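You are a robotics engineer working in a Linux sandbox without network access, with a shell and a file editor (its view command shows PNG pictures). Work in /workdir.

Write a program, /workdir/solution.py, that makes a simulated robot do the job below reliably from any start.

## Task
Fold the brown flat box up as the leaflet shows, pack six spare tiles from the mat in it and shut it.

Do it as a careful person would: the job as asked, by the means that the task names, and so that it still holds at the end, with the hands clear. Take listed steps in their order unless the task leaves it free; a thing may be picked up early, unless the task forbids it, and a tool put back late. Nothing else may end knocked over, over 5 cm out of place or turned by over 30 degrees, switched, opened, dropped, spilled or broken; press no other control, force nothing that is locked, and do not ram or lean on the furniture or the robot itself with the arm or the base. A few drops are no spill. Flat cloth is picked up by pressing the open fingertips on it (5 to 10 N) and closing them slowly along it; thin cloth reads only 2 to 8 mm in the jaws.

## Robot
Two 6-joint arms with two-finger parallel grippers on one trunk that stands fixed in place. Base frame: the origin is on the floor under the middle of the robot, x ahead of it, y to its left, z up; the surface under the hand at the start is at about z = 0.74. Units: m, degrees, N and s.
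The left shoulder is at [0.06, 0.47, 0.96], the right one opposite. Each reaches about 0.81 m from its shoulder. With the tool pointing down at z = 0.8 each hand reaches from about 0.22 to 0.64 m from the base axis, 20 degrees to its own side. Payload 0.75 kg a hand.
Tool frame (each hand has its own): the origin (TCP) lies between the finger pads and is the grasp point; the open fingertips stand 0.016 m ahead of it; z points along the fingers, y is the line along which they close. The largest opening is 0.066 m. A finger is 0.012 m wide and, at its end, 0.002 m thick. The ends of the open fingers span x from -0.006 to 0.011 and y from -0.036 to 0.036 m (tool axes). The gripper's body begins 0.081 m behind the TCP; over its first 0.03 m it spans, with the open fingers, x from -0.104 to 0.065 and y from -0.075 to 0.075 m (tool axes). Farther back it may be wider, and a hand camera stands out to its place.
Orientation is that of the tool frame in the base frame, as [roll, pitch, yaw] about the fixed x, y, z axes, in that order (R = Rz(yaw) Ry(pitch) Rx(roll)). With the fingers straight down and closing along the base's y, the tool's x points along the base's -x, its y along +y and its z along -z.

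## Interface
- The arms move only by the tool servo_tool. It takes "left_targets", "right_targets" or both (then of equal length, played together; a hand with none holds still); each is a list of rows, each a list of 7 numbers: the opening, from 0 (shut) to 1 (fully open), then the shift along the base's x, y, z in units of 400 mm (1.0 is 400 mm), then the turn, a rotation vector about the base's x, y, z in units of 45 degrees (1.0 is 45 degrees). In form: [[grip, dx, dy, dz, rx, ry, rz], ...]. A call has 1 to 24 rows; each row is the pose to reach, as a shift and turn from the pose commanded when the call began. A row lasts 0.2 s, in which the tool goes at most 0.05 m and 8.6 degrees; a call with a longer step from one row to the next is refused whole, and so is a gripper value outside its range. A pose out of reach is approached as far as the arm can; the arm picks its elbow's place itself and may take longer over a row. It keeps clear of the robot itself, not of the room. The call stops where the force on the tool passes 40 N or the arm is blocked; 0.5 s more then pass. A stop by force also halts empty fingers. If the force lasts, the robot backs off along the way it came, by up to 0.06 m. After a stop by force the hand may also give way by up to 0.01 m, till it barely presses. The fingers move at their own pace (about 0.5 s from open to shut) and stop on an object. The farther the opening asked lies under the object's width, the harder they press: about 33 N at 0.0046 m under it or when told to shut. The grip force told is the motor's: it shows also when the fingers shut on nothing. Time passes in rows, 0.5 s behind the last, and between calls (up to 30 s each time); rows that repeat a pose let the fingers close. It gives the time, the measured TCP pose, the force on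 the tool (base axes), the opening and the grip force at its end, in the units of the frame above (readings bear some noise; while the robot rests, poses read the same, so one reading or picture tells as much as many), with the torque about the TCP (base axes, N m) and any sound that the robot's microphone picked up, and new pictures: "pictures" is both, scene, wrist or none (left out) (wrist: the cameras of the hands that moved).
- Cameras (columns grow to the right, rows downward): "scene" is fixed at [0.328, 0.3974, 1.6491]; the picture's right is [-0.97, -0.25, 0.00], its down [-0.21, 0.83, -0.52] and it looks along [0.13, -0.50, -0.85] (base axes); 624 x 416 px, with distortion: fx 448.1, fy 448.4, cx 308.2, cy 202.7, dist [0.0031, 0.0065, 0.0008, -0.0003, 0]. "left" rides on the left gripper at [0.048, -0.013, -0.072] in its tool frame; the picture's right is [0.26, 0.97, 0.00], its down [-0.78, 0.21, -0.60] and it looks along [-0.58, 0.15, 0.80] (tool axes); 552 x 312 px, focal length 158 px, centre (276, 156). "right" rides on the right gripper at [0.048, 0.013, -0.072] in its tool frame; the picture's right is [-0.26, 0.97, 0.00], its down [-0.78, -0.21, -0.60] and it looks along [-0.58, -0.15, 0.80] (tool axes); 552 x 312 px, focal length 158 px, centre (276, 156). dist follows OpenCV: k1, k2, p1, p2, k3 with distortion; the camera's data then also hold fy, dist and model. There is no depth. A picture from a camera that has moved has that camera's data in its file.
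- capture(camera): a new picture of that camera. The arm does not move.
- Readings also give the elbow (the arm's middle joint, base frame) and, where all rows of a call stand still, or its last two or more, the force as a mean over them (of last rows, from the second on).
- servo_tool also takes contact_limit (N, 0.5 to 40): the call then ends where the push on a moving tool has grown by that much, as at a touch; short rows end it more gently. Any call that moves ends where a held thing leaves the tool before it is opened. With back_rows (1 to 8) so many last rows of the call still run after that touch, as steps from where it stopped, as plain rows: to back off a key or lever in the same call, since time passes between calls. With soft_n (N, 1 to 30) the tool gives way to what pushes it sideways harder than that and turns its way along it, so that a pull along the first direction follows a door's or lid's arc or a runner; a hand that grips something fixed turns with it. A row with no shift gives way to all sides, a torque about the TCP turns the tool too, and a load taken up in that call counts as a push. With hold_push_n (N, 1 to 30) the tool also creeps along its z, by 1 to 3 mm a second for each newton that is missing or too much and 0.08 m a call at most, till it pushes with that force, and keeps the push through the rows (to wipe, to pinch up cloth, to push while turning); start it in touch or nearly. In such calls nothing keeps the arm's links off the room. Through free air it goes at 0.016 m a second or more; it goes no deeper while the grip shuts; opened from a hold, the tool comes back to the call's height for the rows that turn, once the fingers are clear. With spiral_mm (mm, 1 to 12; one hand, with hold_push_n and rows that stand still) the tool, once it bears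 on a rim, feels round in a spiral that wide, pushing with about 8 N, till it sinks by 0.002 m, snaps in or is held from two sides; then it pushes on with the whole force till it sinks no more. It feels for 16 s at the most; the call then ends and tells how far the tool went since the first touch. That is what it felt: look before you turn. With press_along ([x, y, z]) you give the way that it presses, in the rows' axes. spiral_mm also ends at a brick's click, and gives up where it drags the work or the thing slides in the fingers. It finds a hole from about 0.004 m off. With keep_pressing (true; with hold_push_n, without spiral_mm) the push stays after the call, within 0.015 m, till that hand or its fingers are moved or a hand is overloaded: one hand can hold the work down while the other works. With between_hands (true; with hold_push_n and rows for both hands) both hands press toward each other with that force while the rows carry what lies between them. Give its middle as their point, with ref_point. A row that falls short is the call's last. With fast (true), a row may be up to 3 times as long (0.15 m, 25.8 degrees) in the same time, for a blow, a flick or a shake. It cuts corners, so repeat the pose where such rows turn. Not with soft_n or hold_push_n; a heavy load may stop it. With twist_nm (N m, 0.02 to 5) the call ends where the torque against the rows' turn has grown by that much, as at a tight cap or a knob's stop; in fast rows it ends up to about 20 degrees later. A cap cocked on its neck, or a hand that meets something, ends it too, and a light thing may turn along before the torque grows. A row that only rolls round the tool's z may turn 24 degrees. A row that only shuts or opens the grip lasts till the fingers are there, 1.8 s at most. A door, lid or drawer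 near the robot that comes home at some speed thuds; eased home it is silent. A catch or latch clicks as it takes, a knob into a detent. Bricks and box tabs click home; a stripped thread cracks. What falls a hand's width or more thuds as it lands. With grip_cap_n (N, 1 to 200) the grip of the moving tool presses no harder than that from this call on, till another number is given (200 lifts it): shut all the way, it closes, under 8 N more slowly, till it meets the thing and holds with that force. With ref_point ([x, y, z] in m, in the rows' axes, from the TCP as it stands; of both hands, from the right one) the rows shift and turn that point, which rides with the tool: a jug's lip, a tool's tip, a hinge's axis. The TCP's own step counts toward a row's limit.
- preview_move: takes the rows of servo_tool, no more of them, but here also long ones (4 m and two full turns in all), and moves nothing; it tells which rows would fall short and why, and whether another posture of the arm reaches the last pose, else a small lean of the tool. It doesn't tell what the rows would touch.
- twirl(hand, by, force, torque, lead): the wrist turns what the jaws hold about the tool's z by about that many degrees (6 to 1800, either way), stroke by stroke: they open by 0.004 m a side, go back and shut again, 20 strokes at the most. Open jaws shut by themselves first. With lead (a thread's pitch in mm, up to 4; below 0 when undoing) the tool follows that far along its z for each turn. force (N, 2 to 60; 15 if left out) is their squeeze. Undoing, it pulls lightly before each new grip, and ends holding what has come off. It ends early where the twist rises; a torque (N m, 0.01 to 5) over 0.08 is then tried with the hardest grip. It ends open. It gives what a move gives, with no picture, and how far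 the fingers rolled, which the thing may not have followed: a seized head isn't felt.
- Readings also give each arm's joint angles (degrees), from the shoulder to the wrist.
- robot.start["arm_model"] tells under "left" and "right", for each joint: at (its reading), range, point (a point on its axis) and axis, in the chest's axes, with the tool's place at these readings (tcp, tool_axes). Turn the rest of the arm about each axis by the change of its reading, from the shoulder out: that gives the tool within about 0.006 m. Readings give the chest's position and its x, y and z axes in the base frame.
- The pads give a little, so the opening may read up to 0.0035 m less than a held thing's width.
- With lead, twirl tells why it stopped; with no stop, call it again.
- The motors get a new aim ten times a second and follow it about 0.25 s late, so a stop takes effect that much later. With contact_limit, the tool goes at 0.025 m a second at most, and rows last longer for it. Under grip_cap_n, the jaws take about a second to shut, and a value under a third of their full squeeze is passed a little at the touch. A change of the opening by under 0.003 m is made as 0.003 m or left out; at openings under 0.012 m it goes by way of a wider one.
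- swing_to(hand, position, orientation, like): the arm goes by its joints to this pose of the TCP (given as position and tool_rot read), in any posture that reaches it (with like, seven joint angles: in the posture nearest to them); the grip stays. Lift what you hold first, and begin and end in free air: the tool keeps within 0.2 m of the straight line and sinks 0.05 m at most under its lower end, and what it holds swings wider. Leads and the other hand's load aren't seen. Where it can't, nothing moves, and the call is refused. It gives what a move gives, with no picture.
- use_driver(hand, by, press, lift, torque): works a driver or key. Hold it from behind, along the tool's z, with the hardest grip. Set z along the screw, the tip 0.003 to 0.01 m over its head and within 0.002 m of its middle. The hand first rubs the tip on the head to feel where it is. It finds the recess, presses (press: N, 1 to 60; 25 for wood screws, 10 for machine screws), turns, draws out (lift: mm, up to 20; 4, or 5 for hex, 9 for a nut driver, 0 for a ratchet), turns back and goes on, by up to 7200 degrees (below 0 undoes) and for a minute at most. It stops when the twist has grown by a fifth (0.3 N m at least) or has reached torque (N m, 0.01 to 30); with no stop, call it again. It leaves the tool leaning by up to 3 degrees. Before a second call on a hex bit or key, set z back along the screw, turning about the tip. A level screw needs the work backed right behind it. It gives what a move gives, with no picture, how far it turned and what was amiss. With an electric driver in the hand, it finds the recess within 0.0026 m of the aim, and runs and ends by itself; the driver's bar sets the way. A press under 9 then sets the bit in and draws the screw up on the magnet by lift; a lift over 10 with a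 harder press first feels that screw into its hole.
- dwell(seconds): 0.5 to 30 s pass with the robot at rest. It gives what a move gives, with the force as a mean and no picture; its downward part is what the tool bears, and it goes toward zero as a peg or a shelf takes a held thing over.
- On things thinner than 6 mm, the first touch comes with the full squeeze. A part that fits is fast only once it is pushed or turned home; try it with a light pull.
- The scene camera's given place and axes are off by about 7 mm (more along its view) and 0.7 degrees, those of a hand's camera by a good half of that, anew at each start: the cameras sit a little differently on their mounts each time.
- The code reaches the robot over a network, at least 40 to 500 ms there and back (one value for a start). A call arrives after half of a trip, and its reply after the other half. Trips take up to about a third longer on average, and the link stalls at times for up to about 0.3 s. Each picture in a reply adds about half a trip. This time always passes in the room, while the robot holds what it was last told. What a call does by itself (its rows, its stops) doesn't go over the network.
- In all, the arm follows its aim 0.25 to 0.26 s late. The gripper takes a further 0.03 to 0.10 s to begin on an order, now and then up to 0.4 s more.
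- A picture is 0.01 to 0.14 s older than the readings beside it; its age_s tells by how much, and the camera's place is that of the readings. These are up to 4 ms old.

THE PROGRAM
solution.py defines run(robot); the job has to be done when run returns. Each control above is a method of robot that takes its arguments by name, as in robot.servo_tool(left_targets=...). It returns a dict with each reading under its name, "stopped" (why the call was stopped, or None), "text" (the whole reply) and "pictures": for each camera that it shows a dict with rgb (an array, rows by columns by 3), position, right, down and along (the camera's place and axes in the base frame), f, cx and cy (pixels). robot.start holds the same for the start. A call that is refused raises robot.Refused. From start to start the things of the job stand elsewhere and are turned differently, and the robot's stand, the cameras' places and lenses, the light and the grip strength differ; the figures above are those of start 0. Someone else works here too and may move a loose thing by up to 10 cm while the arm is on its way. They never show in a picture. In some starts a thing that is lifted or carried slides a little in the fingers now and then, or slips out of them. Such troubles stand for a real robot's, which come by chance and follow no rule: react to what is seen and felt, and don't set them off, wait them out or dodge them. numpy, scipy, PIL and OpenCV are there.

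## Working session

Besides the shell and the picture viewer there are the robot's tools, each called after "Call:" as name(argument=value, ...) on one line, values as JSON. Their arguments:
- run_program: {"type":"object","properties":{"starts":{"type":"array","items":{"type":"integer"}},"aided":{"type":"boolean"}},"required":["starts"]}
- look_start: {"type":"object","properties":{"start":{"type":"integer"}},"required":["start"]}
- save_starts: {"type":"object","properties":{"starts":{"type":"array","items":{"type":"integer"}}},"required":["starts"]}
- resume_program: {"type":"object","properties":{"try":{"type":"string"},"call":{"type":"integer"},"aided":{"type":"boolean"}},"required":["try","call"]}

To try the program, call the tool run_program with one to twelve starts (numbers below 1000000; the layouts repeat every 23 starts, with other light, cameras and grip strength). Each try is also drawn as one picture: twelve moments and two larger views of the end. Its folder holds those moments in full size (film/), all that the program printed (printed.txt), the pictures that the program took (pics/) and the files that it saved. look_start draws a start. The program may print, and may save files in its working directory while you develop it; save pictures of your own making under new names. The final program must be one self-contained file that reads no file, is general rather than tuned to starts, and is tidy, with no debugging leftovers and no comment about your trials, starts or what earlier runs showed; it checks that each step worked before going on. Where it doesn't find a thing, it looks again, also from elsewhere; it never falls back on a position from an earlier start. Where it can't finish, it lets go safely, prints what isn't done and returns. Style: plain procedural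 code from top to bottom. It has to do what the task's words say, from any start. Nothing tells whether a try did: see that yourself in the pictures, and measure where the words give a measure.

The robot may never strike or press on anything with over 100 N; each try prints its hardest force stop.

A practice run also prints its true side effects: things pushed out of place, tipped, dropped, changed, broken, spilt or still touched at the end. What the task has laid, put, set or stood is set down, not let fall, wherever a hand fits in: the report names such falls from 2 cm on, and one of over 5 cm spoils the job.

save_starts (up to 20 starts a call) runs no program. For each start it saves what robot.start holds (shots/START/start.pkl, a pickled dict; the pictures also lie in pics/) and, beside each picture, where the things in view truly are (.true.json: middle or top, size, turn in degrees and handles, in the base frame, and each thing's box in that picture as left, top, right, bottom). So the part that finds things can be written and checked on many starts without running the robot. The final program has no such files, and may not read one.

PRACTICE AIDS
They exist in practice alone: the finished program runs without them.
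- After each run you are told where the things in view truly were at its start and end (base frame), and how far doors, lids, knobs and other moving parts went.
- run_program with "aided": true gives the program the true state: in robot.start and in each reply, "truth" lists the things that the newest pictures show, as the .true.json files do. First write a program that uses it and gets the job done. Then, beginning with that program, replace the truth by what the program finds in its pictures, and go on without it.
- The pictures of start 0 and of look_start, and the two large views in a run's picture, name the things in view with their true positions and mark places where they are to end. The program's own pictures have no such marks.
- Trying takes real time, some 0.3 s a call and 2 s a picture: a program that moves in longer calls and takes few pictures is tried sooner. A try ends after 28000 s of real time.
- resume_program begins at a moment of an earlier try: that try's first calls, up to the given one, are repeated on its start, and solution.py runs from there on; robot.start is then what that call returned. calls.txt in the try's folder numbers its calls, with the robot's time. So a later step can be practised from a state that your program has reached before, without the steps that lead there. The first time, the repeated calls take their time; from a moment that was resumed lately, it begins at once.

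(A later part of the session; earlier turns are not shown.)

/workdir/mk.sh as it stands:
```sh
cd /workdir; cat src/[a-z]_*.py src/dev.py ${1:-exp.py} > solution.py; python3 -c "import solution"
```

```bash
cd /workdir && cat src/e_lid.py src/f_run.py src/dev.py
```

```text
# ---------------------------------------------------------------- the lid
def at_back(xz, axis, flip=1):
    """The right hand behind the box, its fingertips at x, z from the back wall's hinge; in the box's frame."""
    return frame([0, 74, THICK / 2], turn([0, 0, 90])) @ across(*xz, axis, flip)


def at_tuck(back):
    return at_back(polar(21, 65 + back, polar(181.3, back)), 65 + 0.85 * back)


def lid_frame(rise):
    """Origin on the lid's hinge, y toward the back, z out of the lid, which stands so many degrees open."""
    return frame([0, 74, 43.3 + THICK / 2], turn([-rise, 0, 0]))


def paddle(x, yz, axis, flip):
    """The open right hand behind the box, its left fingertip at x and at y, z from the back wall's hinge."""
    return tool_pose([x, 74 + yz[0], THICK / 2 + yz[1]], [0, *polar(-1, axis)], [flip, 0, 0], TIP - [0, flip * FULL_GAP / 2, 0])


def astride(rise, x, flip, tilt=22):
    """The open right hand with one fingertip on the lid and the other, at x, beside the right wing."""
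    closing, back = turn([0, tilt, 0]) @ [1, 0, 0], turn([0, tilt, 0]) @ [0, *polar(1, 62 + rise)]
    return lid_frame(rise) @ tool_pose([x, -100, 3.4 + FULL_GAP * closing[2]], -back, flip * closing, TIP + [0, flip * FULL_GAP / 2, 0])


def at_wing(rise, angle):
    """The left hand's shut fingertips on the left wing as it stands at this angle."""
    out, deep = polar(22, angle - 6)
    back = np.array([-0.47, -0.7, 0.53])
    return tool_pose(apply(lid_frame(rise), [-96.9 - out, -98, -deep]), -back, np.cross(back, [0, 0, 1]))


def at_flap(y, z, gap):
    """The left hand in front of the box, its upper fingertip at y, z."""
    return frame(axes=turn([0, 0, -90])) @ across(-y, z, 61, -1, gap), gap


def on_lid(rise, inset, lift=0):
    """The left hand with its upper fingertip on the lid, this far from the flap, and the lower one before the flap."""
    return at_flap(*apply(lid_frame(rise), [0, inset - 138, THICK / 2 + lift])[1:], 31)


AJAR = 54
LIFTED = 18
SIDE_GRIP = tool_pose([-101.5, -25, 26], turn([40, 0, 0]) @ [0, 0, -1], [1, 0, 0])


def hold_side(rig):
    travel(rig, 'left', moved(box_pose(rig) @ SIDE_GRIP, [0, 0, 55]), 50)
    inspect(rig, 'left')
    place(rig, 'left', box_pose(rig) @ SIDE_GRIP)
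    glide(rig, {'left': [(box_pose(rig) @ SIDE_GRIP, gap) for gap in (35, 20, 0)]}, rest=2, grip_cap_n=30)
    go(rig, 'left', true_pose(rig, 'left'), push={'left': ([0, 0, -9], TIP)}, rest=1)
    note(rig, 'left', 'held')  #dev
    if not pinching(rig, 'left'):
        raise Unfinished('the left hand missed the side')


def lid_lift(rig):
    """By about how many degrees the open lid's far edge is off the table."""
    return angle_of(rig, 'back') + 0.7 * angle_of(rig, 'lid')


def raise_back(rig):
    """The right hand lifts the lid by its flap till the back wall has its crease."""
    B = lambda: box_pose(rig)
    travel(rig, 'right', moved(B() @ at_tuck(0), [0, 0, 60]), FULL_GAP)
    inspect(rig, 'right')
    place(rig, 'right', B() @ at_tuck(0) @ frame([0, 0, -25]), 30)
    place(rig, 'right', B() @ at_tuck(0))
    glide(rig, {'right': [(B() @ at_tuck(0), gap) for gap in (20, 10, 0)]}, rest=2, grip_cap_n=12)
    note(rig, 'right', 'pinch')  #dev
    glide(rig, {'right': [(B() @ at_tuck(back), 0) for back in range(10, 80, 11)]}, pace=(10, 4))
    look2(rig, ['left', 'right']); note(rig, 'right', 'lifted')  #dev
    glide(rig, {'right': [(B() @ at_tuck(back), gap) for back, gap in ((63, 0), (50, 0), (37, 0), (37, 20), (37, 40))]}, pace=(10, 4), rest=2)
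    go(rig, 'right', B() @ at_tuck(37) @ frame([0, 0, -40]))
    inspect(rig, 'right', 3, 1, [{'back': (back, 5)} for back in (0, 20, 37)], lid=4, tuck=6)
    note(rig, 'right', 'rest')  #dev
    if lid_lift(rig) < LIFTED:
        raise Unfinished('the back wall would not rise')


def lean_lid(rig, flip):
    """The right hand gets under the lid and pushes it over till the wings hang just above the sides."""
    B, back = box_pose(rig), angle_of(rig, 'back')
    spots = [(polar(r, a), axis) for r, a, axis in ((250, back, 75), (218, back - 10, 55), (172, back - 6, 55), (165, 55, 55), (158, 70, 55), (155, 88, 55))]
    spots += [(polar(105, 177 - rise, (0, 43.3)), 62) for rise in (76, 65)]
    travel(rig, 'right', B @ paddle(70, *spots[0], flip), FULL_GAP)
    glide(rig, {'right': [(B @ paddle(70, *spot, flip), FULL_GAP) for spot in spots[1:]] + [(B @ astride(AJAR, 134, flip), FULL_GAP)]}, pace=(9, 4))
    # A lid that has been folded before gives way before the back wall is upright.
    assume(rig, dict(back=(75, 2), lid=(54, 3)) if angle_of(rig, 'lid') > 25 else dict(back=(89, 2), lid=(89 - AJAR, 3)))
    inspect(rig, 'right', 2, 1, tuck=4, wingR=5)
    look2(rig, ['left', 'right']); note(rig, 'right', 'leaned')  #dev


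def tuck_wings(rig, flip):
    """Both hands press the wings in and lead them down between the sides. Each goes by where its own camera saw the box."""
    seen, extra = {'right': box_pose(rig)}, {hand: np.zeros(3) for hand in HANDS}
    go(rig, 'left', true_pose(rig, 'left'), 30, rest=3)
    go(rig, 'left', aimed_pose(rig, 'left') @ frame([0, 0, -60]))
    inspect(rig, 'left', 5, 2)
    travel(rig, 'left', box_pose(rig) @ at_wing(AJAR + 2, 20), 0)
    inspect(rig, 'left', 2, 1, wingL=4)
    look2(rig, ['left', 'right']); note(rig, 'right', 'left off')  #dev
    seen['left'] = box_pose(rig)
    goals = lambda rise, angle, x: {'left': (seen['left'] @ at_wing(rise + 2, angle), 0), 'right': (seen['right'] @ astride(rise, x, flip), FULL_GAP)}
    for key in ((AJAR, 55, 116), (AJAR, 75, 104), (AJAR, 92, 94), (47, 92, 94), (40, 92, 94)):
        insist(rig, goals(*key), extra, 3, 4)
        look2(rig, ['left', 'right']); note(rig, 'left', 'wings %d %d' % key[:2])  #dev
    low = goals(33, 92, 94)
    glide(rig, {hand: [(moved(T, extra[hand]), gap)] for hand, (T, gap) in low.items()}, pace=(4, 4))
    look2(rig, ['left', 'right']); note(rig, 'left', 'e33 %.1f' % (fingertip(rig, 'right')[2] - apply(low['right'][0], TIP)[2]))  #dev
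    if fingertip(rig, 'right')[2] > apply(low['right'][0], TIP)[2] + 6.5:
        raise Unfinished('a wing of the lid rests on its side')
    glide(rig, {'left': [(seen['left'] @ moved(at_wing(35, 30), [-15, -10, 0]), 0)], 'right': [(seen['right'] @ astride(27, 104, flip, 18), FULL_GAP)]}, pace=(6, 4))
    go(rig, 'right', seen['right'] @ astride(19, 106, flip, 18), pace=(4, 4))
    assume(rig, dict(back=(90, 0.5), lid=(69, 3), wingL=(87, 0.01), wingR=(87, 0.01)))
    look2(rig, ['left', 'right']); note(rig, 'left', 'e19')  #dev


def tuck_flap(rig, flip):
    """The left hand takes over the lid, the right backs the box up; the left pushes the flap in and presses the lid home."""
    pose = lambda key: (box_pose(rig) @ key[0], key[1])
    travel(rig, 'left', *pose(on_lid(20, -25, 40)))
    inspect(rig, 'left', 5, 2, tuck=4)
    B = box_pose(rig)
    place(rig, 'left', *pose(on_lid(20, 6, 16)))
    glide(rig, {'left': [pose(on_lid(20, inset)) for inset in (8, 14)]}, pace=(4, 4))
    look2(rig, ['left', 'right']); note(rig, 'left', 'left on')  #dev
    behind = lambda y, z: B @ paddle(-33, (y, z), 62, flip)
    glide(rig, {'right': [(T, FULL_GAP) for T in (B @ astride(19, 112, flip, 18), moved(B @ astride(19, 112, flip, 18), [0, 0, 25]), behind(40, 90), behind(28, 30))]})
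    place(rig, 'right', behind(14, 30))
    go(rig, 'right', behind(4, 30), pace=(4, 4))
    look2(rig, ['left', 'right']); note(rig, 'right', 'backstop')  #dev
    extra = {'left': np.zeros(3)}
    for rise, inset in ((20, 23), (15, 25), (10.5, 25)):
        insist(rig, {'left': pose(on_lid(rise, inset))}, extra, 2)
        look2(rig, ['left', 'right']); note(rig, 'left', 'e%d' % rise)  #dev
    glide(rig, {'left': [pose(at_flap(*key)) for key in ((-51, 69, 31), (-51, 62, 46))]}, pace=(4, 4))
    look2(rig, ['left', 'right']); note(rig, 'left', 'shifted')  #dev
    with suppress(Unfinished):
        go(rig, 'left', *pose(at_flap(-51, 46, 46)), pace=(4, 4), push={'left': ([0, 0, -6], TIP)}, rest=2)
    look2(rig, ['left', 'right']); note(rig, 'left', 'pressed')  #dev
    go(rig, 'left', *pose(at_flap(-53, 62, 46)), pace=(3, 4))
    go(rig, 'left', *pose(at_flap(-75, 120, 46)))
    look2(rig, ['left', 'right']); note(rig, 'left', 'released')  #dev
    glide(rig, {'right': [(behind(30, 32), FULL_GAP), (behind(50, 100), FULL_GAP)]})
    look2(rig, ['left', 'right']); note(rig, 'left', 'clear')  #dev


def press_lid(rig):
    """Presses on the lid just behind its flap."""
    pose = lambda z, flip: box_pose(rig) @ tool_pose([0, -50, z], [0, 0, -1], [flip, 0, 0])
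    flip = easiest(rig, 'right', CAMERA_SIDE, lambda f: [pose(50, f)])
    travel(rig, 'right', pose(100, flip), FULL_GAP)
    go(rig, 'right', pose(46, flip), pace=(4, 4), push={'right': ([0, 0, -7], TIP)}, rest=3)
    go(rig, 'right', pose(100, flip), pace=(6, 4))


# The shapes in which the back wall and the lid may come to rest.
LID_RESTS = ([dict(back=(back, 4), lid=(lid, 4), tuck=(70, 6), wingL=(60, 6), wingR=(60, 6)) for back, lid in ((0, 0), (20, 0), (38, 0), (47, 20), (47, 42), (65, 50))]
             + [dict(back=(90, 1), lid=(lid, 4), tuck=(70, 5), wingL=(88, 0.01), wingR=(88, 0.01)) for lid in (62, 76)]
             + [dict(back=(90, 0.5), lid=(89, 3), tuck=(88, 0.01), wingL=(88, 0.01), wingR=(88, 0.01))])


def see_lid(rig):
    """Looks at the box from the front. Returns the lid's angle if the back wall stands upright, else 0."""
    x, y = box_pose(rig)[:2, 3]
    travel(rig, 'right', frame([max(x - 135, 225), y, 885], DOWN), FULL_GAP)
    inspect(rig, 'right', 6, 3, LID_RESTS, 0.56, ('back', 'lid', 'tuck', 'wingL', 'wingR'))
    print([(round(float(m),1),round(s[SLOT['back']]),round(s[SLOT['lid']]),f and round(f[1],2)) for m,s,f in DEBUG]); note(rig, 'right', 'lid seen %.0f %.0f' % (angle_of(rig, 'back'), angle_of(rig, 'lid')))  #dev
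    return angle_of(rig, 'lid') if angle_of(rig, 'back') > 84 else 0


def lower_lid(rig):
    """Brings the open lid down so far that its wings are between the sides."""
    move_box(rig, (358, -166, 222))
    hold_side(rig)
    rig.shapes = LID_RESTS
    if lid_lift(rig) < LIFTED:
        raise_back(rig)
    lean_lid(rig, -1)
    tuck_wings(rig, -1)


def shut_lid(rig):
    for _ in range(5):
        park(rig, 'left')
        lid = see_lid(rig) if rig.shapes == LID_RESTS else 0
        if lid > 77:
            press_lid(rig)
            if see_lid(rig) > 83:
                return
            continue
        if lid > 55:
            travel(rig, 'right', box_pose(rig) @ astride(45, 106, -1, 18), FULL_GAP)
            glide(rig, {'right': [(box_pose(rig) @ astride(rise, 106, -1, 18), FULL_GAP) for rise in (32, 19)]}, pace=(5, 4))
            believe(rig, 'lid', 69, 3)
        else:
            lower_lid(rig)
            SABOTAGE2(rig)  #dev
        tuck_flap(rig, -1)
    raise Unfinished('the lid would not stay shut')


# ---------------------------------------------------------------- the job
def get_ready(rig):
    """Learns how the hand cameras sit and finds the blank."""
    for hand, arm in rig.arms.items():
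        for x in (370, 440, 300):
            if arm.view is None:
                travel(rig, hand, frame([x, 260 if hand == 'left' else -300, 960], DOWN), FULL_GAP)
                picture = look(rig, hand)
                if see_fingers(rig, hand, picture):
                    arm.view = {key: picture[key] for key in ('f', 'cx', 'cy')}, cv2.erode(clear_of_robot(picture).astype(np.uint8), np.ones((7, 7)), borderValue=0)
        if arm.view is None:
            raise Unfinished('the %s camera does not show its fingers' % hand)
        park(rig, hand)
    find_box(rig, 300, 180)


def first_side(rig):
    if not angle_of(rig, 'sideR'):
        drag_box(rig, turning_spot(rig))
    crease_flap(rig, ['sideR'], 43.5, 82, 5)


def crease_at(rig, spot, *flap):
    move_box(rig, spot)
    crease_flap(rig, *flap)


def ears_of(rig, side, x):
    move_box(rig, WORK)
    crease_ears(rig, side, x)


LID_WORK = (368, -195, 216)
STEPS = [('finding the blank', get_ready),
         ('raising the right side', first_side),
         ('raising the left side', crease_at, WORK, ['sideL'], 43.5, 82, 5),
         ('folding the right ears in', ears_of, 'R', -75),
         ('folding the left ears in', ears_of, 'L', 45),
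         ('raising the front wall', raise_front),
         ('creasing the rim', curl_hook),
         ('rolling the front wall over', fold_front),
         ('seating the tabs', seat_tabs),
         ('raising the right wing', crease_at, LID_WORK, ['wingR'], 33.1, 58, 6),
         ('raising the left wing', crease_at, LID_WORK, ['wingL'], 33.1, 58, 6),
         ('raising the tuck flap', crease_at, LID_WORK, ['tuck'], 34.2, 68, 5, 18),
         ('packing the tiles', pack_tiles),
         ('shutting the lid', shut_lid)]


def retreat(rig, hand):
    """Parks a hand. Where the robot's body or the other arm bars its way, shifts it up and away from them first."""
    arm = rig.arms[hand]
    for _ in range(3):
        with suppress(Unfinished):
            return park(rig, hand)
        with suppress(Unfinished):
            send(rig, {hand: [(moved(arm.command, [15, 10 if hand == 'left' else -10, 30]), arm.grip)]})
        arm.aim = arm.q


def stand_clear(rig):
    """Lets go, setting down a tile that is still in the jaws, and parks the hands, the higher one first."""
    hands = sorted(HANDS, key=lambda hand: -rig.arms[hand].read[2, 3])
    for hand in hands:
        arm = rig.arms[hand]
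        with suppress(Unfinished):
            if rig.carrying and arm.grip == 0 and abs(arm.gap - TILE[0]) < 5:
                go(rig, hand, moved(true_pose(rig, hand), [0, 0, TABLE + 8 - fingertip(rig, hand)[2]]), pace=(6, 4))
        with suppress(Unfinished):
            go(rig, hand, true_pose(rig, hand), min(FULL_GAP, arm.gap + 14), rest=3)
    rig.carrying = False
    for hand in hands:
        retreat(rig, hand)


def attempt(rig, step, *arguments, tries=8):
    """Does a step; after a mishap, takes the hands away, looks for the box anew and begins it again. Returns what was amiss."""
    for count in range(tries):
        try:
            if count:
                stand_clear(rig)
            if count and step not in (get_ready, stand_clear):
                find_box(rig, 150, 60)
            return step(rig, *arguments)
        except (Unfinished, rig.robot.Refused) as mishap:
            amiss = str(mishap)
            print('MISHAP', rig.robot.n, amiss)  #dev
    return amiss


def run(robot):
    rig = set_up(robot)
    for index, (_, step, *arguments) in enumerate(STEPS):
        amiss = attempt(rig, step, *arguments)
        if amiss:
            print('Not done: %s (%s).' % (', '.join(name for name, *_ in STEPS[index:]), amiss))
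            break
    attempt(rig, stand_clear)


# ---- dev
import pickle
np.set_printoptions(precision=1,suppress=True,linewidth=170)
LOG=[]; RESUME=None
import builtins; say=builtins.print; OUT=[]
def print(*a):
    if not OUT: OUT.append(open('log.txt','w') if LOG or RUNNING else __import__('sys').stdout)
    say(*a,file=OUT[0],flush=True)
    if str(a[0]).startswith(('FAILED','UNFIN')): say(*a)
RUNNING=[]
SHORT={'right side':'sideR','left side':'sideL','right front ear':'fearR','left front ear':'fearL','right back ear':'bearR','left back ear':'bearL','front wall':'front','wall top':'rim','inner wall':'inner','back wall':'back','lid':'lid','lid flap':'tuck','right lid wing':'wingR','left lid wing':'wingL'}
def truth(rig):
    T={t['name'].replace('brown flat box','').strip():t for t in rig.reply.get('truth',[])}
    return T.get(''),{SHORT.get(k,k):t['now'] for k,t in T.items() if 'now' in t}
def cheat(rig,s=2):
    b,a=truth(rig)
    believe(rig,'box',[b['centre'][0]*1000,b['centre'][1]*1000,740,0,0,b['yaw']],[s,s,.2,.03,.03,s/3])
def tipof(rig,h,s=0):
    return apply(np.linalg.inv(box_pose(rig))@true_pose(rig,h),TIP+[0,s*rig.arms[h].gap/2,0])
def show(rig,h,tag=''):
    b,a=truth(rig); r=rig.reply
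    print(rig.robot.n,tag,'F',rig.arms[h].force@box_pose(rig)[:3,:3],'gap %.1f/%.0f'%(rig.arms[h].gap,r[h+'_grasp_force']),'tips',tipof(rig,h,1),tipof(rig,h,-1),
          ' '.join('%s=%.0f'%(k,v) for k,v in a.items() if abs(v)>.6),
          ('box',(np.array(b['centre'])*1000-rig.state[:3]).round().tolist(),round((b['yaw']-rig.state[5]+180)%360-180),b['tilt']) if b else '')
def flush():
    while LOG:
        e=LOG.pop(0)
        for p in e['r'].get('pictures',{}).values(): p.pop('prepared',None)
        pickle.dump(e,RUNNING[0]); RUNNING[0].flush()
class Spy:
    def __init__(s,robot): s.r=robot; s.start=robot.start; s.n=0; s.Refused=robot.Refused; s.rig=None
    def __getattr__(s,name):
        def f(**k):
            r=getattr(s.r,name)(**k); s.n+=1
            ex=[l for l in r['text'].split('\n') if not l.startswith(('left_','right_','chest','t:','left joints','right joints','stops so'))]
            if ex and name!='capture': print('  call',s.n,' | '.join(ex)[:260])
            g=s.rig
            flush()
            LOG.append(dict(n=s.n,name=name,k=k,r=r,state=g.state.copy(),cov=g.cov.astype(np.float32) if r.get('pictures') else None,arms={h:dict(command=a.command,aim=a.aim,lag=a.lag,trail=a.trail.copy(),grip=a.grip) for h,a in g.arms.items()}))
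            return r
        return f
DEBUG=[]; FIX=False; _best_of=best_of
def best_of(rig,guesses,pictures,least=.5,tested=()):
    del DEBUG[:]; before=rig.state.copy(),rig.cov.copy(); ok=_best_of(rig,guesses,pictures,least,tested)
    if rig.robot is None or not LOG: return ok
    e=LOG[-1]; rig.reply={**rig.reply,'truth':e['r'].get('truth',[])}; b,a=truth(rig); top=max(DEBUG,key=lambda d:d[0])
    e.update(after=rig.state.copy(),fit=top[2],truth=(b,a),guesses=guesses); bad=[]
    if not ok: print('   NOFIT',rig.robot.n,top[2])
    for k,v in a.items():
        if k in HOOK and (not all(h in a for h in HOOK) or abs(a['rim']+a['inner']-bend_of(rig,HOOK))<10): continue
        if k in SLOT and abs(v-rig.state[SLOT[k]])>8 and rig.cov[SLOT[k],SLOT[k]]>.05 and not unsure(rig,k) and ok:
            print('   FIX',rig.robot.n,k,round(v),round(rig.state[SLOT[k]]))
            if FIX: believe(rig,k,v,3)
    if ok and b and 'box' not in guesses[0] and (np.linalg.norm(np.array(b['centre'][:2])*1000-rig.state[:2])>22 or abs((b['yaw']-rig.state[5]+180)%360-180)>6):
        print('   FIX box',rig.robot.n,np.array(b['centre'][:2])*1000-rig.state[:2],(b['yaw']-rig.state[5]+180)%360-180,top[2])
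    return ok
def steps(rig,a=0,b=99):
    for i,(name,step,*args) in list(enumerate(STEPS))[a:b]:
        mark(rig,'STEP %d %s t%.0f'%(i,name,rig.reply['t'])); amiss=attempt(rig,step,*args,tries=TRIES)
        if amiss: print('FAILED',name,amiss); break
    mark(rig,'t%.0f'%rig.reply['t']); attempt(rig,stand_clear)
TRIES=3
def run(robot):
    spy=Spy(robot); RUNNING.append(open('log.pkl','wb')); pickle.dump(robot.start,RUNNING[0])
    if RESUME:
        import glob
        rig=pickle.load(open(glob.glob('/workdir/runs/%s*/mark%d.pkl'%RESUME)[0],'rb')); rig.robot=spy; spy.n=RESUME[1]; rig.__dict__.setdefault('shapes',[{}])
    else: rig=set_up(spy)
    spy.rig=rig
    try: experiment(rig)
    except Unfinished as e: print('UNFINISHED',e)
    finally:
        mark(rig,'end'); flush()
def lean(azim,tilt,roll=0): return turn([0,0,azim])@turn([0,-tilt,0])@DOWN@turn([0,0,roll])
def pose(point,z,y,at=TIP):
    z=unit(z); y=unit(np.asarray(y,float)-z*(z@y)); R=np.c_[np.cross(y,z),y,z]
    return frame(np.asarray(point,float)-R@at,R)
def hinge(rig,name):
    """frame: origin on the hinge's middle, x out along the flap when flat, z up, in the world"""
    parent,at,axis,_=PANELS[name]; out=np.array([-axis[1],axis[0],0.])
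    return box_pose(rig)@panel_frames(fold_angles(rig))[parent]@frame([*at,0],np.c_[out,np.cross([0,0,1],out),[0,0,1]])
def hp(x,z,axis,flip,gap=0,y=0):
    """hand in hinge frame; axis = angle of the hand's back from the flat flap's direction; tip at gap/2 toward the inside"""
    a=np.radians(axis); return pose([x,y,z],[-np.cos(a),0,-np.sin(a)],flip*np.array([-np.sin(a),0,np.cos(a)]),TIP+[0,flip*gap/2,0])
def mark(rig,tag=''):
    r=rig.robot; rig.robot=None; pickle.dump(rig,open('mark%d.pkl'%r.n,'wb')); rig.robot=r; tag is None or print('MARK',r.n,tag)
def note(rig,h,tag=''):
    if tag not in ('lean','shut','deep','curled','tipped','pinched','rolled','gripped','lowered'): mark(rig,None)
    b,a=truth(rig); r=rig.reply; e=fold_angles(rig)
    print(rig.robot.n,'t%.0f'%r['t'],tag,'F',(rig.arms[h].force@box_pose(rig)[:3,:3]).round().astype(int),'gap %.1f/%.0f'%(rig.arms[h].gap,r[h+'_grasp_force']),'tip',tipof(rig,h).round().astype(int),
          ' '.join('%s=%.0f(%.0f)'%(k,v,e[k]) for k,v in a.items() if k in e and (abs(v)>1.5 or abs(e[k])>3) and (abs(v-SEEN.get(k,(0,0))[0])>2 or abs(e[k]-SEEN.get(k,(0,0))[1])>2)),
          'box%s%+d t%s'%((np.array(b['centre'][:2])*1000-rig.state[:2]).round().astype(int),round((b['yaw']-rig.state[5]+180)%360-180),b['tilt']) if b else '')
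    SEEN.update({k:(v,e[k]) for k,v in a.items() if k in e})
SEEN={}
def begin(rig):
    cheat(rig)
    for k in HANDS: see_fingers(rig,k,rig.robot.start['pictures'][k])
    park(rig,'left')
def tilenote(rig):
    B=np.linalg.inv(box_pose(rig)); T=[(*apply(B,np.array(t['centre'])*1000).round().astype(int).tolist(),t.get('tilt')) for t in LOG[-1]['r'].get('truth',[]) if 'tile' in t['name']]
    print(rig.robot.n,' slot ',len(rig.packed),'seen',[(*apply(B,[*t[:2],0])[:2].round().astype(int).tolist(),*'U'*int(t[3]==UPSET)) for t in rig.tiles],'true',[t for t in T if abs(t[0])<150 and abs(t[1])<120]); mark(rig,None)
def SABOTAGE(*a): pass
def SABOTAGE2(*a): pass
def look2(rig,cams=('scene',)):
    T={}
    for cam in cams:
        look(rig,cam); T.update({t['name']:t for t in LOG[-1]['r'].get('truth',[])})
    rig.reply={**rig.reply,'truth':list(T.values())}
```

```bash
cd /workdir && sh mk.sh && cp -r src src_bak_096 && tail -25 solution.py | head -8; cat b2.sh
```

```text
    T={}
    for cam in cams:
        look(rig,cam); T.update({t['name']:t for t in LOG[-1]['r'].get('truth',[])})
    rig.reply={**rig.reply,'truth':list(T.values())}
import os
START=int(os.getcwd().split('start')[-1]) if 'start' in os.getcwd() else 0
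TRIES=6
N=None
#!/bin/sh
# only what went amiss
for d in runs/$1*; do echo "== $d"; grep -E "MARK [0-9]+ STEP 1[23]|MISHAP|FAILED|UNFIN|NOFIT|FIX box|STOPPED|SABOTAGE \(|lid seen|force on" $d/log.txt | sed -E 's/ F \[.*//; s/MARK ([0-9]*) STEP ([0-9]*) .* (t[0-9]*)$/#\2@\1/; s/a move was cut short: //; s/ \(the readings.*//; s/; the commanded.*//; s/^ *//; s/stopped in row [0-9]* //; s/the force on the tool passed its limit at//' | grep -v "^call" | cut -c1-${2:-70} | tr '\n' '|'; echo; done
```

Call:
run_program(starts=[116,118,120,122,125,128,129,131,133,135,137,138], aided=true)

```text
start 116: the program ran to its end; ended at 1861 s after 1113 calls; force stops 0; side effects: none; picture: runs/096_start116/film.png
truly, at the start (base frame, m): brown flat box middle [0.419, -0.244, 0.741], turned 141.0 degrees; spare tile middle [0.459, 0.21, 0.757], turned 0.0 degrees; brown flat box inside top [0.418, -0.245, 0.743], turned 141.0 degrees; spare tile middle [0.382, 0.118, 0.757], turned 7.0 degrees; spare tile middle [0.375, 0.203, 0.757], turned 2.0 degrees; spare tile middle [0.388, 0.033, 0.757], turned 9.0 degrees; spare tile middle [0.472, 0.04, 0.757], turned -1.0 degrees; spare tile middle [0.465, 0.125, 0.757], turned 12.0 degrees; brown flat box right side middle [0.324, -0.166, 0.741], turned to 0.0 degrees (shut 90.0, open 0.0); mat middle [0.423, 0.122, 0.744], turned 5.0 degrees; brown flat box right front ear middle [0.386, -0.09, 0.741], turned to -0.0 degrees (shut 90.0, open 0.0); brown flat box right back ear middle [0.263, -0.239, 0.741], turned to 0.0 degrees (shut 90.0, open 0.0); brown flat box front wall middle [0.48, -0.17, 0.741], turned to -0.0 degrees (shut 90.0, open 0.0); brown flat box wall top middle [0.495, -0.15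, 0.741], turned to -0.0 degrees (shut 90.0, open 0.0); brown flat box inner wall middle [0.511, -0.132, 0.741], turned to 0.0 degrees (shut 90.0, open 0.0); brown flat box back wall middle [0.358, -0.318, 0.741], turned to 0.0 degrees (shut 90.0, open 0.0)
truly, at the end (base frame, m): brown flat box inside top [0.342, -0.164, 0.743], turned -144.0 degrees; brown flat box right lid wing middle [0.263, -0.223, 0.765], turned to 87.5 degrees (shut 90.0, open 0.0); brown flat box right side middle [0.258, -0.222, 0.763], turned to 89.5 degrees (shut 90.0, open 0.0); brown flat box back wall middle [0.384, -0.223, 0.763], turned to 89.3 degrees (shut 90.0, open 0.0); brown flat box lid middle [0.344, -0.167, 0.781], turned to 93.4 degrees (shut 90.0, open 0.0); mat middle [0.424, 0.121, 0.744], turned 5.0 degrees; brown flat box wall top middle [0.299, -0.105, 0.784], turned to 93.4 degrees (shut 90.0, open 0.0); brown flat box lid flap middle [0.304, -0.111, 0.761], turned to 86.6 degrees (shut 90.0, open 0.0); brown flat box inner wall middle [0.302, -0.108, 0.763], turned to 85.7 degrees (shut 90.0, open 0.0); brown flat box front wall middle [0.298, -0.102, 0.763], turned to 89.3 degrees (shut 90.0, open 0.0); brown flat box left side middle [0.423, -0.104, 0.763], turned to 89.5 degrees (shut 90.0, open 0.0)
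truly, parts that move: brown flat box right side turns from 90 (shut) to 0 (open) degrees: 0 at the start, 0 to 141.8 on the way, 89.5 at the end; brown flat box right front ear turns from 90 (shut) to 0 (open) degrees: -0 at the start, -14.7 to 158.8 on the way, 89.5 at the end; brown flat box right back ear turns from 90 (shut) to 0 (open) degrees: 0 at the start, -14.7 to 159.6 on the way, 89.5 at the end; brown flat box front wall turns from 90 (shut) to 0 (open) degrees: -0 at the start, -1.8 to 91.9 on the way, 89.3 at the end; brown flat box wall top turns from 90 (shut) to 0 (open) degrees: -0 at the start, -0.1 to 110.3 on the way, 93.4 at the end; brown flat box inner wall turns from 90 (shut) to 0 (open) degrees: 0 at the start, -5 to 105.1 on the way, 85.7 at the end; brown flat box back wall turns from 90 (shut) to 0 (open) degrees: 0 at the start, -0.3 to 90.6 on the way, 89.3 at the end; brown flat box lid turns from 90 (shut) to 0 (open) degrees: 0 at the start, -0.1 to 93.6 on the way, 93.4 at the end

start 118: the program ran to its end; ended at 1644 s after 1041 calls; force stops 1, the hardest at 40 N; side effects: spare tile was let fall 3 cm into its place; picture: runs/096_start118/film.png
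truly, at the start (base frame, m): brown flat box middle [0.39, -0.268, 0.741], turned -178.0 degrees; spare tile middle [0.467, 0.156, 0.757], turned -43.0 degrees; brown flat box inside top [0.39, -0.27, 0.743], turned -178.0 degrees; spare tile middle [0.296, 0.074, 0.757], turned -34.0 degrees; spare tile middle [0.415, 0.089, 0.757], turned -31.0 degrees; spare tile middle [0.362, 0.023, 0.757], turned -44.0 degrees; spare tile middle [0.349, 0.141, 0.757], turned -36.0 degrees; spare tile middle [0.401, 0.208, 0.757], turned -41.0 degrees; brown flat box front wall middle [0.386, -0.173, 0.741], turned to -0.0 degrees (shut 90.0, open 0.0); brown flat box wall top middle [0.385, -0.148, 0.741], turned to -0.0 degrees (shut 90.0, open 0.0); brown flat box inner wall middle [0.384, -0.124, 0.741], turned to 0.0 degrees (shut 90.0, open 0.0); brown flat box right front ear middle [0.263, -0.176, 0.741], turned to -0.0 degrees (shut 90.0, open 0.0); brown flat box left front ear middle [0.508, -0.165, 0.741], turned to -0.0 degrees (shut 90.0, open 0.0); brown flat box right side middle [0.267, -0.274, 0.741], turned to 0.0 degrees (shut 90.0, open 0.0); brown flat box left side middle [0.513, -0.263, 0.741], turned to 0.0 degrees (shut 90.0, open 0.0); brown flat box back wall middle [0.394, -0.364, 0.741], turned to -0.0 degrees (shut 90.0, open 0.0)
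truly, at the end (base frame, m): brown flat box middle [0.391, -0.211, 0.741], turned -145.0 degrees; spare tile middle [0.369, -0.275, 0.752], turned -55.0 degrees; brown flat box inside top [0.392, -0.212, 0.743], turned -145.0 degrees; spare tile middle [0.459, -0.211, 0.752], turned -54.0 degrees; spare tile middle [0.415, -0.248, 0.752], turned -143.0 degrees; spare tile middle [0.333, -0.225, 0.752], turned 35.0 degrees; spare tile middle [0.38, -0.195, 0.752], turned -57.0 degrees; spare tile middle [0.35, -0.204, 0.77], turned 35.0 degrees; brown flat box right back ear middle [0.37, -0.316, 0.763], turned to 82.5 degrees (shut 90.0, open 0.0); brown flat box right lid wing middle [0.414, -0.426, 0.756], turned to 62.1 degrees (shut 90.0, open 0.0); brown flat box right side middle [0.308, -0.269, 0.763], turned to 89.2 degrees (shut 90.0, open 0.0); brown flat box back wall middle [0.446, -0.289, 0.741], turned to 0.0 degrees (shut 90.0, open 0.0); brown flat box lid middle [0.498, -0.363, 0.742], turned to -0.0 degrees (shut 90.0, open 0.0); mat middle [0.381, 0.115, 0.744], turned -38.0 degrees; brown flat box wall top middle [0.35, -0.153, 0.785], turned to 90.0 degrees (shut 90.0, open 0.0); brown flat box lid flap middle [0.541, -0.424, 0.758], turned to 69.8 degrees (shut 90.0, open 0.0)
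truly, parts that move: brown flat box front wall turns from 90 (shut) to 0 (open) degrees: -0 at the start, -6.3 to 89.9 on the way, 89.3 at the end; brown flat box wall top turns from 90 (shut) to 0 (open) degrees: -0 at the start, -0.2 to 108.4 on the way, 90 at the end; brown flat box inner wall turns from 90 (shut) to 0 (open) degrees: 0 at the start, -5.6 to 108.6 on the way, 89 at the end; brown flat box right front ear turns from 90 (shut) to 0 (open) degrees: -0 at the start, -0.8 to 158.7 on the way, 89.5 at the end; brown flat box left front ear turns from 90 (shut) to 0 (open) degrees: -0 at the start, -7.9 to 156.4 on the way, 107.6 at the end; brown flat box right side turns from 90 (shut) to 0 (open) degrees: 0 at the start, 0 to 140.8 on the way, 89.2 at the end; brown flat box left side turns from 90 (shut) to 0 (open) degrees: 0 at the start, 0 to 138.7 on the way, 89.1 at the end; brown flat box back wall turns from 90 (shut) to 0 (open) degrees: -0 at the start, -0.8 to 0.2 on the way, 0 at the end
FAILED packing the tiles only 5 tiles are in the box, and no other is in sight

start 120: the program ran to its end; ended at 1705 s after 1034 calls; force stops 0; side effects: spare tile was let fall 4 cm into its place; picture: runs/096_start120/film.png
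truly, at the start (base frame, m): brown flat box middle [0.325, -0.078, 0.741], turned -57.0 degrees; spare tile middle [0.483, 0.242, 0.757], turned 96.0 degrees; brown flat box inside top [0.327, -0.077, 0.743], turned -57.0 degrees; spare tile middle [0.398, 0.239, 0.757], turned 94.0 degrees; spare tile middle [0.31, 0.32, 0.757], turned 87.0 degrees; spare tile middle [0.395, 0.323, 0.757], turned 99.0 degrees; spare tile middle [0.313, 0.236, 0.757], turned 89.0 degrees; spare tile middle [0.48, 0.326, 0.757], turned 86.0 degrees; brown flat box left side middle [0.259, 0.026, 0.741], turned to 0.0 degrees (shut 90.0, open 0.0); brown flat box left back ear middle [0.339, 0.077, 0.741], turned to 0.0 degrees (shut 90.0, open 0.0); brown flat box back wall middle [0.406, -0.026, 0.741], turned to -0.0 degrees (shut 90.0, open 0.0); brown flat box left front ear middle [0.177, -0.027, 0.741], turned to -0.0 degrees (shut 90.0, open 0.0); brown flat box front wall middle [0.245, -0.129, 0.741], turned to -0.0 degrees (shut 90.0, open 0.0); brown flat box wall top middle [0.224, -0.143, 0.741], turned to -0.0 degrees (shut 90.0, open 0.0); brown flat box inner wall middle [0.203, -0.156, 0.741], turned to 0.0 degrees (shut 90.0, open 0.0); brown flat box left lid wing middle [0.424, 0.12, 0.741], turned to 0.0 degrees (shut 90.0, open 0.0)
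truly, at the end (base frame, m): brown flat box inside top [0.35, -0.166, 0.743], turned -141.0 degrees; brown flat box right lid wing middle [0.275, -0.229, 0.765], turned to 87.4 degrees (shut 90.0, open 0.0); brown flat box right side middle [0.27, -0.23, 0.763], turned to 89.4 degrees (shut 90.0, open 0.0); mat middle [0.396, 0.281, 0.744], turned 92.0 degrees; brown flat box back wall middle [0.396, -0.222, 0.763], turned to 90.3 degrees (shut 90.0, open 0.0); brown flat box lid middle [0.352, -0.169, 0.781], turned to 92.4 degrees (shut 90.0, open 0.0); brown flat box wall top middle [0.303, -0.11, 0.785], turned to 89.2 degrees (shut 90.0, open 0.0); brown flat box lid flap middle [0.308, -0.116, 0.761], turned to 87.8 degrees (shut 90.0, open 0.0); brown flat box inner wall middle [0.306, -0.113, 0.764], turned to 89.9 degrees (shut 90.0, open 0.0); orange work t-shirt middle [0.511, -0.617, 0.782], its own corners (two of the hem, then the upper outer ends) [[0.52, -0.712, 0.743], [0.494, -0.608, 0.742], [0.643, -0.697, 0.752], [0.453, -0.687, 0.741]], the middle of its top edge [0.544, -0.508, 0.745], 12% lying open; brown flat box front wall middle [0.301, -0.108, 0.763], turned to 89.3 degrees (shut 90.0, open 0.0); brown flat box left side middle [0.427, -0.1, 0.763], turned to 89.4 degrees (shut 90.0, open 0.0)
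truly, parts that move: brown flat box left side turns from 90 (shut) to 0 (open) degrees: 0 at the start, 0 to 139.2 on the way, 89.4 at the end; brown flat box left back ear turns from 90 (shut) to 0 (open) degrees: 0 at the start, -6.3 to 155.8 on the way, 89.7 at the end; brown flat box back wall turns from 90 (shut) to 0 (open) degrees: -0 at the start, -0.6 to 90.6 on the way, 90.3 at the end; brown flat box left front ear turns from 90 (shut) to 0 (open) degrees: -0 at the start, -6.2 to 154.9 on the way, 89.5 at the end; brown flat box front wall turns from 90 (shut) to 0 (open) degrees: -0 at the start, -1.7 to 93.3 on the way, 89.3 at the end; brown flat box wall top turns from 90 (shut) to 0 (open) degrees: -0 at the start, -0.1 to 101.4 on the way, 89.2 at the end; brown flat box inner wall turns from 90 (shut) to 0 (open) degrees: 0 at the start, -4.7 to 108.3 on the way, 89.9 at the end; brown flat box left lid wing turns from 90 (shut) to 0 (open) degrees: 0 at the start, 0 to 111.5 on the way, 87.4 at the end

start 122: the program ran to its end; ended at 193 s after 106 calls; force stops 0; side effects: none; picture: runs/096_start122/film.png
truly, at the start (base frame, m): brown flat box middle [0.306, -0.036, 0.741], turned -108.0 degrees; spare tile middle [0.461, 0.399, 0.757], turned 107.0 degrees; brown flat box inside top [0.307, -0.037, 0.743], turned -108.0 degrees; spare tile middle [0.383, 0.366, 0.757], turned 120.0 degrees; spare tile middle [0.415, 0.288, 0.757], turned 115.0 degrees; spare tile middle [0.494, 0.322, 0.757], turned 117.0 degrees; spare tile middle [0.304, 0.332, 0.757], turned 108.0 degrees; spare tile middle [0.337, 0.255, 0.757], turned 110.0 degrees; brown flat box front wall middle [0.214, -0.007, 0.741], turned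 to -0.0 degrees (shut 90.0, open 0.0); brown flat box left side middle [0.343, 0.081, 0.741], turned to 0.0 degrees (shut 90.0, open 0.0); brown flat box wall top middle [0.191, 0.0, 0.741], turned to -0.0 degrees (shut 90.0, open 0.0); brown flat box left front ear middle [0.25, 0.111, 0.741], turned to -0.0 degrees (shut 90.0, open 0.0); brown flat box inner wall middle [0.167, 0.008, 0.741], turned to -0.0 degrees (shut 90.0, open 0.0); brown flat box back wall middle [0.397, -0.065, 0.741], turned to -0.0 degrees (shut 90.0, open 0.0); brown flat box left back ear middle [0.433, 0.052, 0.741], turned to 0.0 degrees (shut 90.0, open 0.0); brown flat box right side middle [0.268, -0.154, 0.741], turned to 0.0 degrees (shut 90.0, open 0.0)
truly, at the end (base frame, m): brown flat box middle [0.306, -0.036, 0.741], turned -108.0 degrees; spare tile middle [0.461, 0.399, 0.757], turned 107.0 degrees; brown flat box inside top [0.307, -0.037, 0.743], turned -108.0 degrees; spare tile middle [0.383, 0.366, 0.757], turned 120.0 degrees; spare tile middle [0.415, 0.288, 0.757], turned 115.0 degrees; spare tile middle [0.494, 0.322, 0.757], turned 117.0 degrees; spare tile middle [0.304, 0.332, 0.757], turned 108.0 degrees; spare tile middle [0.337, 0.255, 0.757], turned 110.0 degrees; mat middle [0.399, 0.327, 0.744], turned 113.0 degrees; brown flat box right back ear middle [0.359, -0.182, 0.741], turned to 0.0 degrees (shut 90.0, open 0.0); brown flat box left side middle [0.343, 0.081, 0.741], turned to 0.0 degrees (shut 90.0, open 0.0); brown flat box left front ear middle [0.25, 0.111, 0.741], turned to -0.0 degrees (shut 90.0, open 0.0); brown flat box right lid wing middle [0.452, -0.201, 0.741], turned to 0.0 degrees (shut 90.0, open 0.0); brown flat box right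 side middle [0.268, -0.154, 0.741], turned to 0.0 degrees (shut 90.0, open 0.0); orange work t-shirt middle [0.512, -0.618, 0.784], its own corners (two of the hem, then the upper outer ends) [[0.52, -0.712, 0.743], [0.494, -0.608, 0.742], [0.641, -0.699, 0.752], [0.453, -0.687, 0.741]], the middle of its top edge [0.544, -0.508, 0.745], 12% lying open; brown flat box left back ear middle [0.433, 0.052, 0.741], turned to 0.0 degrees (shut 90.0, open 0.0)
truly, parts that move: brown flat box front wall turns from 90 (shut) to 0 (open) degrees: -0 at the start, -0 to -0 on the way, -0 at the end; brown flat box left side turns from 90 (shut) to 0 (open) degrees: 0 at the start, 0 to 0 on the way, 0 at the end; brown flat box wall top turns from 90 (shut) to 0 (open) degrees: -0 at the start, -0 to -0 on the way, -0 at the end; brown flat box left front ear turns from 90 (shut) to 0 (open) degrees: -0 at the start, -0 to -0 on the way, -0 at the end; brown flat box inner wall turns from 90 (shut) to 0 (open) degrees: -0 at the start, -0 to -0 on the way, -0 at the end; brown flat box back wall turns from 90 (shut) to 0 (open) degrees: -0 at the start, -0 to -0 on the way, -0 at the end; brown flat box left back ear turns from 90 (shut) to 0 (open) degrees: 0 at the start, 0 to 0 on the way, 0 at the end; brown flat box right side turns from 90 (shut) to 0 (open) degrees: 0 at the start, 0 to 0 on the way, 0 at the end
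FAILED raising the right side the box was lost from sight

start 125: the program ran to its end; ended at 1961 s after 1189 calls; force stops 0; side effects: none; picture: runs/096_start125/film.png
truly, at the start (base frame, m): brown flat box middle [0.47, -0.132, 0.741], turned 179.0 degrees; spare tile middle [0.404, 0.101, 0.757], turned -165.0 degrees; brown flat box inside top [0.47, -0.134, 0.743], turned 179.0 degrees; spare tile middle [0.375, 0.18, 0.757], turned -153.0 degrees; spare tile middle [0.424, 0.289, 0.757], turned -156.0 degrees; spare tile middle [0.453, 0.209, 0.757], turned -158.0 degrees; spare tile middle [0.483, 0.13, 0.757], turned -163.0 degrees; spare tile middle [0.345, 0.26, 0.757], turned -166.0 degrees; mat middle [0.414, 0.195, 0.744], turned -160.0 degrees; brown flat box right front ear middle [0.348, -0.033, 0.741], turned to -0.0 degrees (shut 90.0, open 0.0); brown flat box right side middle [0.347, -0.131, 0.741], turned to 0.0 degrees (shut 90.0, open 0.0); brown flat box front wall middle [0.471, -0.037, 0.741], turned to -0.0 degrees (shut 90.0, open 0.0); brown flat box wall top middle [0.472, -0.012, 0.741], turned to -0.0 degrees (shut 90.0, open 0.0); brown flat box inner wall middle [0.472, 0.013, 0.741], turned to 0.0 degrees (shut 90.0, open 0.0); brown flat box right back ear middle [0.346, -0.226, 0.741], turned to 0.0 degrees (shut 90.0, open 0.0); brown flat box back wall middle [0.469, -0.228, 0.741], turned to -0.0 degrees (shut 90.0, open 0.0)
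truly, at the end (base frame, m): brown flat box inside top [0.332, -0.169, 0.743], turned -141.0 degrees; brown flat box right lid wing middle [0.257, -0.232, 0.765], turned to 87.5 degrees (shut 90.0, open 0.0); brown flat box right side middle [0.252, -0.232, 0.763], turned to 89.4 degrees (shut 90.0, open 0.0); mat middle [0.414, 0.195, 0.744], turned -160.0 degrees; brown flat box back wall middle [0.378, -0.226, 0.763], turned to 89.4 degrees (shut 90.0, open 0.0); brown flat box lid middle [0.335, -0.172, 0.781], turned to 93.3 degrees (shut 90.0, open 0.0); brown flat box wall top middle [0.287, -0.113, 0.784], turned to 92.6 degrees (shut 90.0, open 0.0); brown flat box lid flap middle [0.291, -0.118, 0.761], turned to 86.7 degrees (shut 90.0, open 0.0); brown flat box inner wall middle [0.289, -0.115, 0.763], turned to 86.5 degrees (shut 90.0, open 0.0); brown flat box front wall middle [0.285, -0.11, 0.763], turned to 89.3 degrees (shut 90.0, open 0.0); brown flat box left side middle [0.411, -0.104, 0.763], turned to 89.5 degrees (shut 90.0, open 0.0); orange work t-shirt middle [0.562, -0.719, 0.784], its own corners (two of the hem, then the upper outer ends) [[0.57, -0.812, 0.743], [0.544, -0.708, 0.742], [0.691, -0.799, 0.752], [0.503, -0.787, 0.741]], the middle of its top edge [0.594, -0.608, 0.745], 12% lying open
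truly, parts that move: brown flat box right front ear turns from 90 (shut) to 0 (open) degrees: -0 at the start, -16.3 to 160.5 on the way, 89.5 at the end; brown flat box right side turns from 90 (shut) to 0 (open) degrees: 0 at the start, 0 to 142.2 on the way, 89.4 at the end; brown flat box front wall turns from 90 (shut) to 0 (open) degrees: -0 at the start, -1.2 to 90 on the way, 89.3 at the end; brown flat box wall top turns from 90 (shut) to 0 (open) degrees: -0 at the start, -0.2 to 112.1 on the way, 92.6 at the end; brown flat box inner wall turns from 90 (shut) to 0 (open) degrees: 0 at the start, -3.9 to 107.2 on the way, 86.5 at the end; brown flat box right back ear turns from 90 (shut) to 0 (open) degrees: 0 at the start, -16.3 to 158.3 on the way, 89.5 at the end; brown flat box back wall turns from 90 (shut) to 0 (open) degrees: -0 at the start, -0.4 to 90.6 on the way, 89.4 at the end; brown flat box right lid wing turns from 90 (shut) to 0 (open) degrees: 0 at the start, 0 to 123.8 on the way, 87.5 at the end

start 128: the program ran to its end; ended at 1848 s after 1157 calls; force stops 1, the hardest at 40 N; side effects: none; picture: runs/096_start128/film.png
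truly, at the start (base frame, m): brown flat box middle [0.328, -0.102, 0.741], turned -62.0 degrees; spare tile middle [0.367, 0.269, 0.757], turned 7.0 degrees; brown flat box inside top [0.33, -0.101, 0.743], turned -62.0 degrees; spare tile middle [0.283, 0.269, 0.757], turned 2.0 degrees; spare tile middle [0.366, 0.184, 0.757], turned -6.0 degrees; spare tile middle [0.283, 0.354, 0.757], turned -3.0 degrees; spare tile middle [0.282, 0.184, 0.757], turned 4.0 degrees; spare tile middle [0.367, 0.354, 0.757], turned -5.0 degrees; brown flat box left side middle [0.27, 0.007, 0.741], turned to 0.0 degrees (shut 90.0, open 0.0); brown flat box left back ear middle [0.354, 0.051, 0.741], turned to 0.0 degrees (shut 90.0, open 0.0); brown flat box left front ear middle [0.184, -0.039, 0.741], turned to -0.0 degrees (shut 90.0, open 0.0); brown flat box back wall middle [0.413, -0.057, 0.741], turned to -0.0 degrees (shut 90.0, open 0.0); brown flat box front wall middle [0.243, -0.147, 0.741], turned to -0.0 degrees (shut 90.0, open 0.0); brown flat box wall top middle [0.221, -0.159, 0.741], turned to -0.0 degrees (shut 90.0, open 0.0); brown flat box inner wall middle [0.2, -0.17, 0.741], turned to 0.0 degrees (shut 90.0, open 0.0); brown flat box left lid wing middle [0.442, 0.086, 0.741], turned to 0.0 degrees (shut 90.0, open 0.0)
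truly, at the end (base frame, m): brown flat box inside top [0.348, -0.166, 0.743], turned -140.0 degrees; brown flat box right lid wing middle [0.274, -0.23, 0.765], turned to 87.5 degrees (shut 90.0, open 0.0); brown flat box right side middle [0.269, -0.23, 0.763], turned to 89.4 degrees (shut 90.0, open 0.0); mat middle [0.325, 0.269, 0.744], turned 0.0 degrees; brown flat box back wall middle [0.395, -0.222, 0.763], turned to 90.4 degrees (shut 90.0, open 0.0); brown flat box lid middle [0.35, -0.168, 0.781], turned to 92.4 degrees (shut 90.0, open 0.0); brown flat box wall top middle [0.302, -0.11, 0.784], turned to 92.4 degrees (shut 90.0, open 0.0); brown flat box lid flap middle [0.306, -0.116, 0.761], turned to 87.9 degrees (shut 90.0, open 0.0); brown flat box inner wall middle [0.304, -0.113, 0.763], turned to 86.6 degrees (shut 90.0, open 0.0); brown flat box front wall middle [0.299, -0.108, 0.763], turned to 89.3 degrees (shut 90.0, open 0.0); orange work t-shirt middle [0.509, -0.67, 0.782], its own corners (two of the hem, then the upper outer ends) [[0.52, -0.762, 0.742], [0.494, -0.658, 0.742], [0.645, -0.743, 0.753], [0.453, -0.737, 0.741]], the middle of its top edge [0.544, -0.558, 0.744], 12% lying open; brown flat box left side middle [0.425, -0.1, 0.763], turned to 89.4 degrees (shut 90.0, open 0.0)
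truly, parts that move: brown flat box left side turns from 90 (shut) to 0 (open) degrees: 0 at the start, 0 to 140.1 on the way, 89.4 at the end; brown flat box left back ear turns from 90 (shut) to 0 (open) degrees: 0 at the start, -8 to 155.3 on the way, 89.8 at the end; brown flat box left front ear turns from 90 (shut) to 0 (open) degrees: -0 at the start, -7.8 to 158 on the way, 89.5 at the end; brown flat box back wall turns from 90 (shut) to 0 (open) degrees: -0 at the start, -0.5 to 90.6 on the way, 90.4 at the end; brown flat box front wall turns from 90 (shut) to 0 (open) degrees: -0 at the start, -1.3 to 92.3 on the way, 89.3 at the end; brown flat box wall top turns from 90 (shut) to 0 (open) degrees: -0 at the start, -0.1 to 108.7 on the way, 92.4 at the end; brown flat box inner wall turns from 90 (shut) to 0 (open) degrees: 0 at the start, -5.5 to 108.2 on the way, 86.6 at the end; brown flat box left lid wing turns from 90 (shut) to 0 (open) degrees: 0 at the start, 0 to 110.4 on the way, 87.4 at the end

start 129: the program ran to its end; ended at 1692 s after 1048 calls; force stops 0; side effects: none; picture: runs/096_start129/film.png
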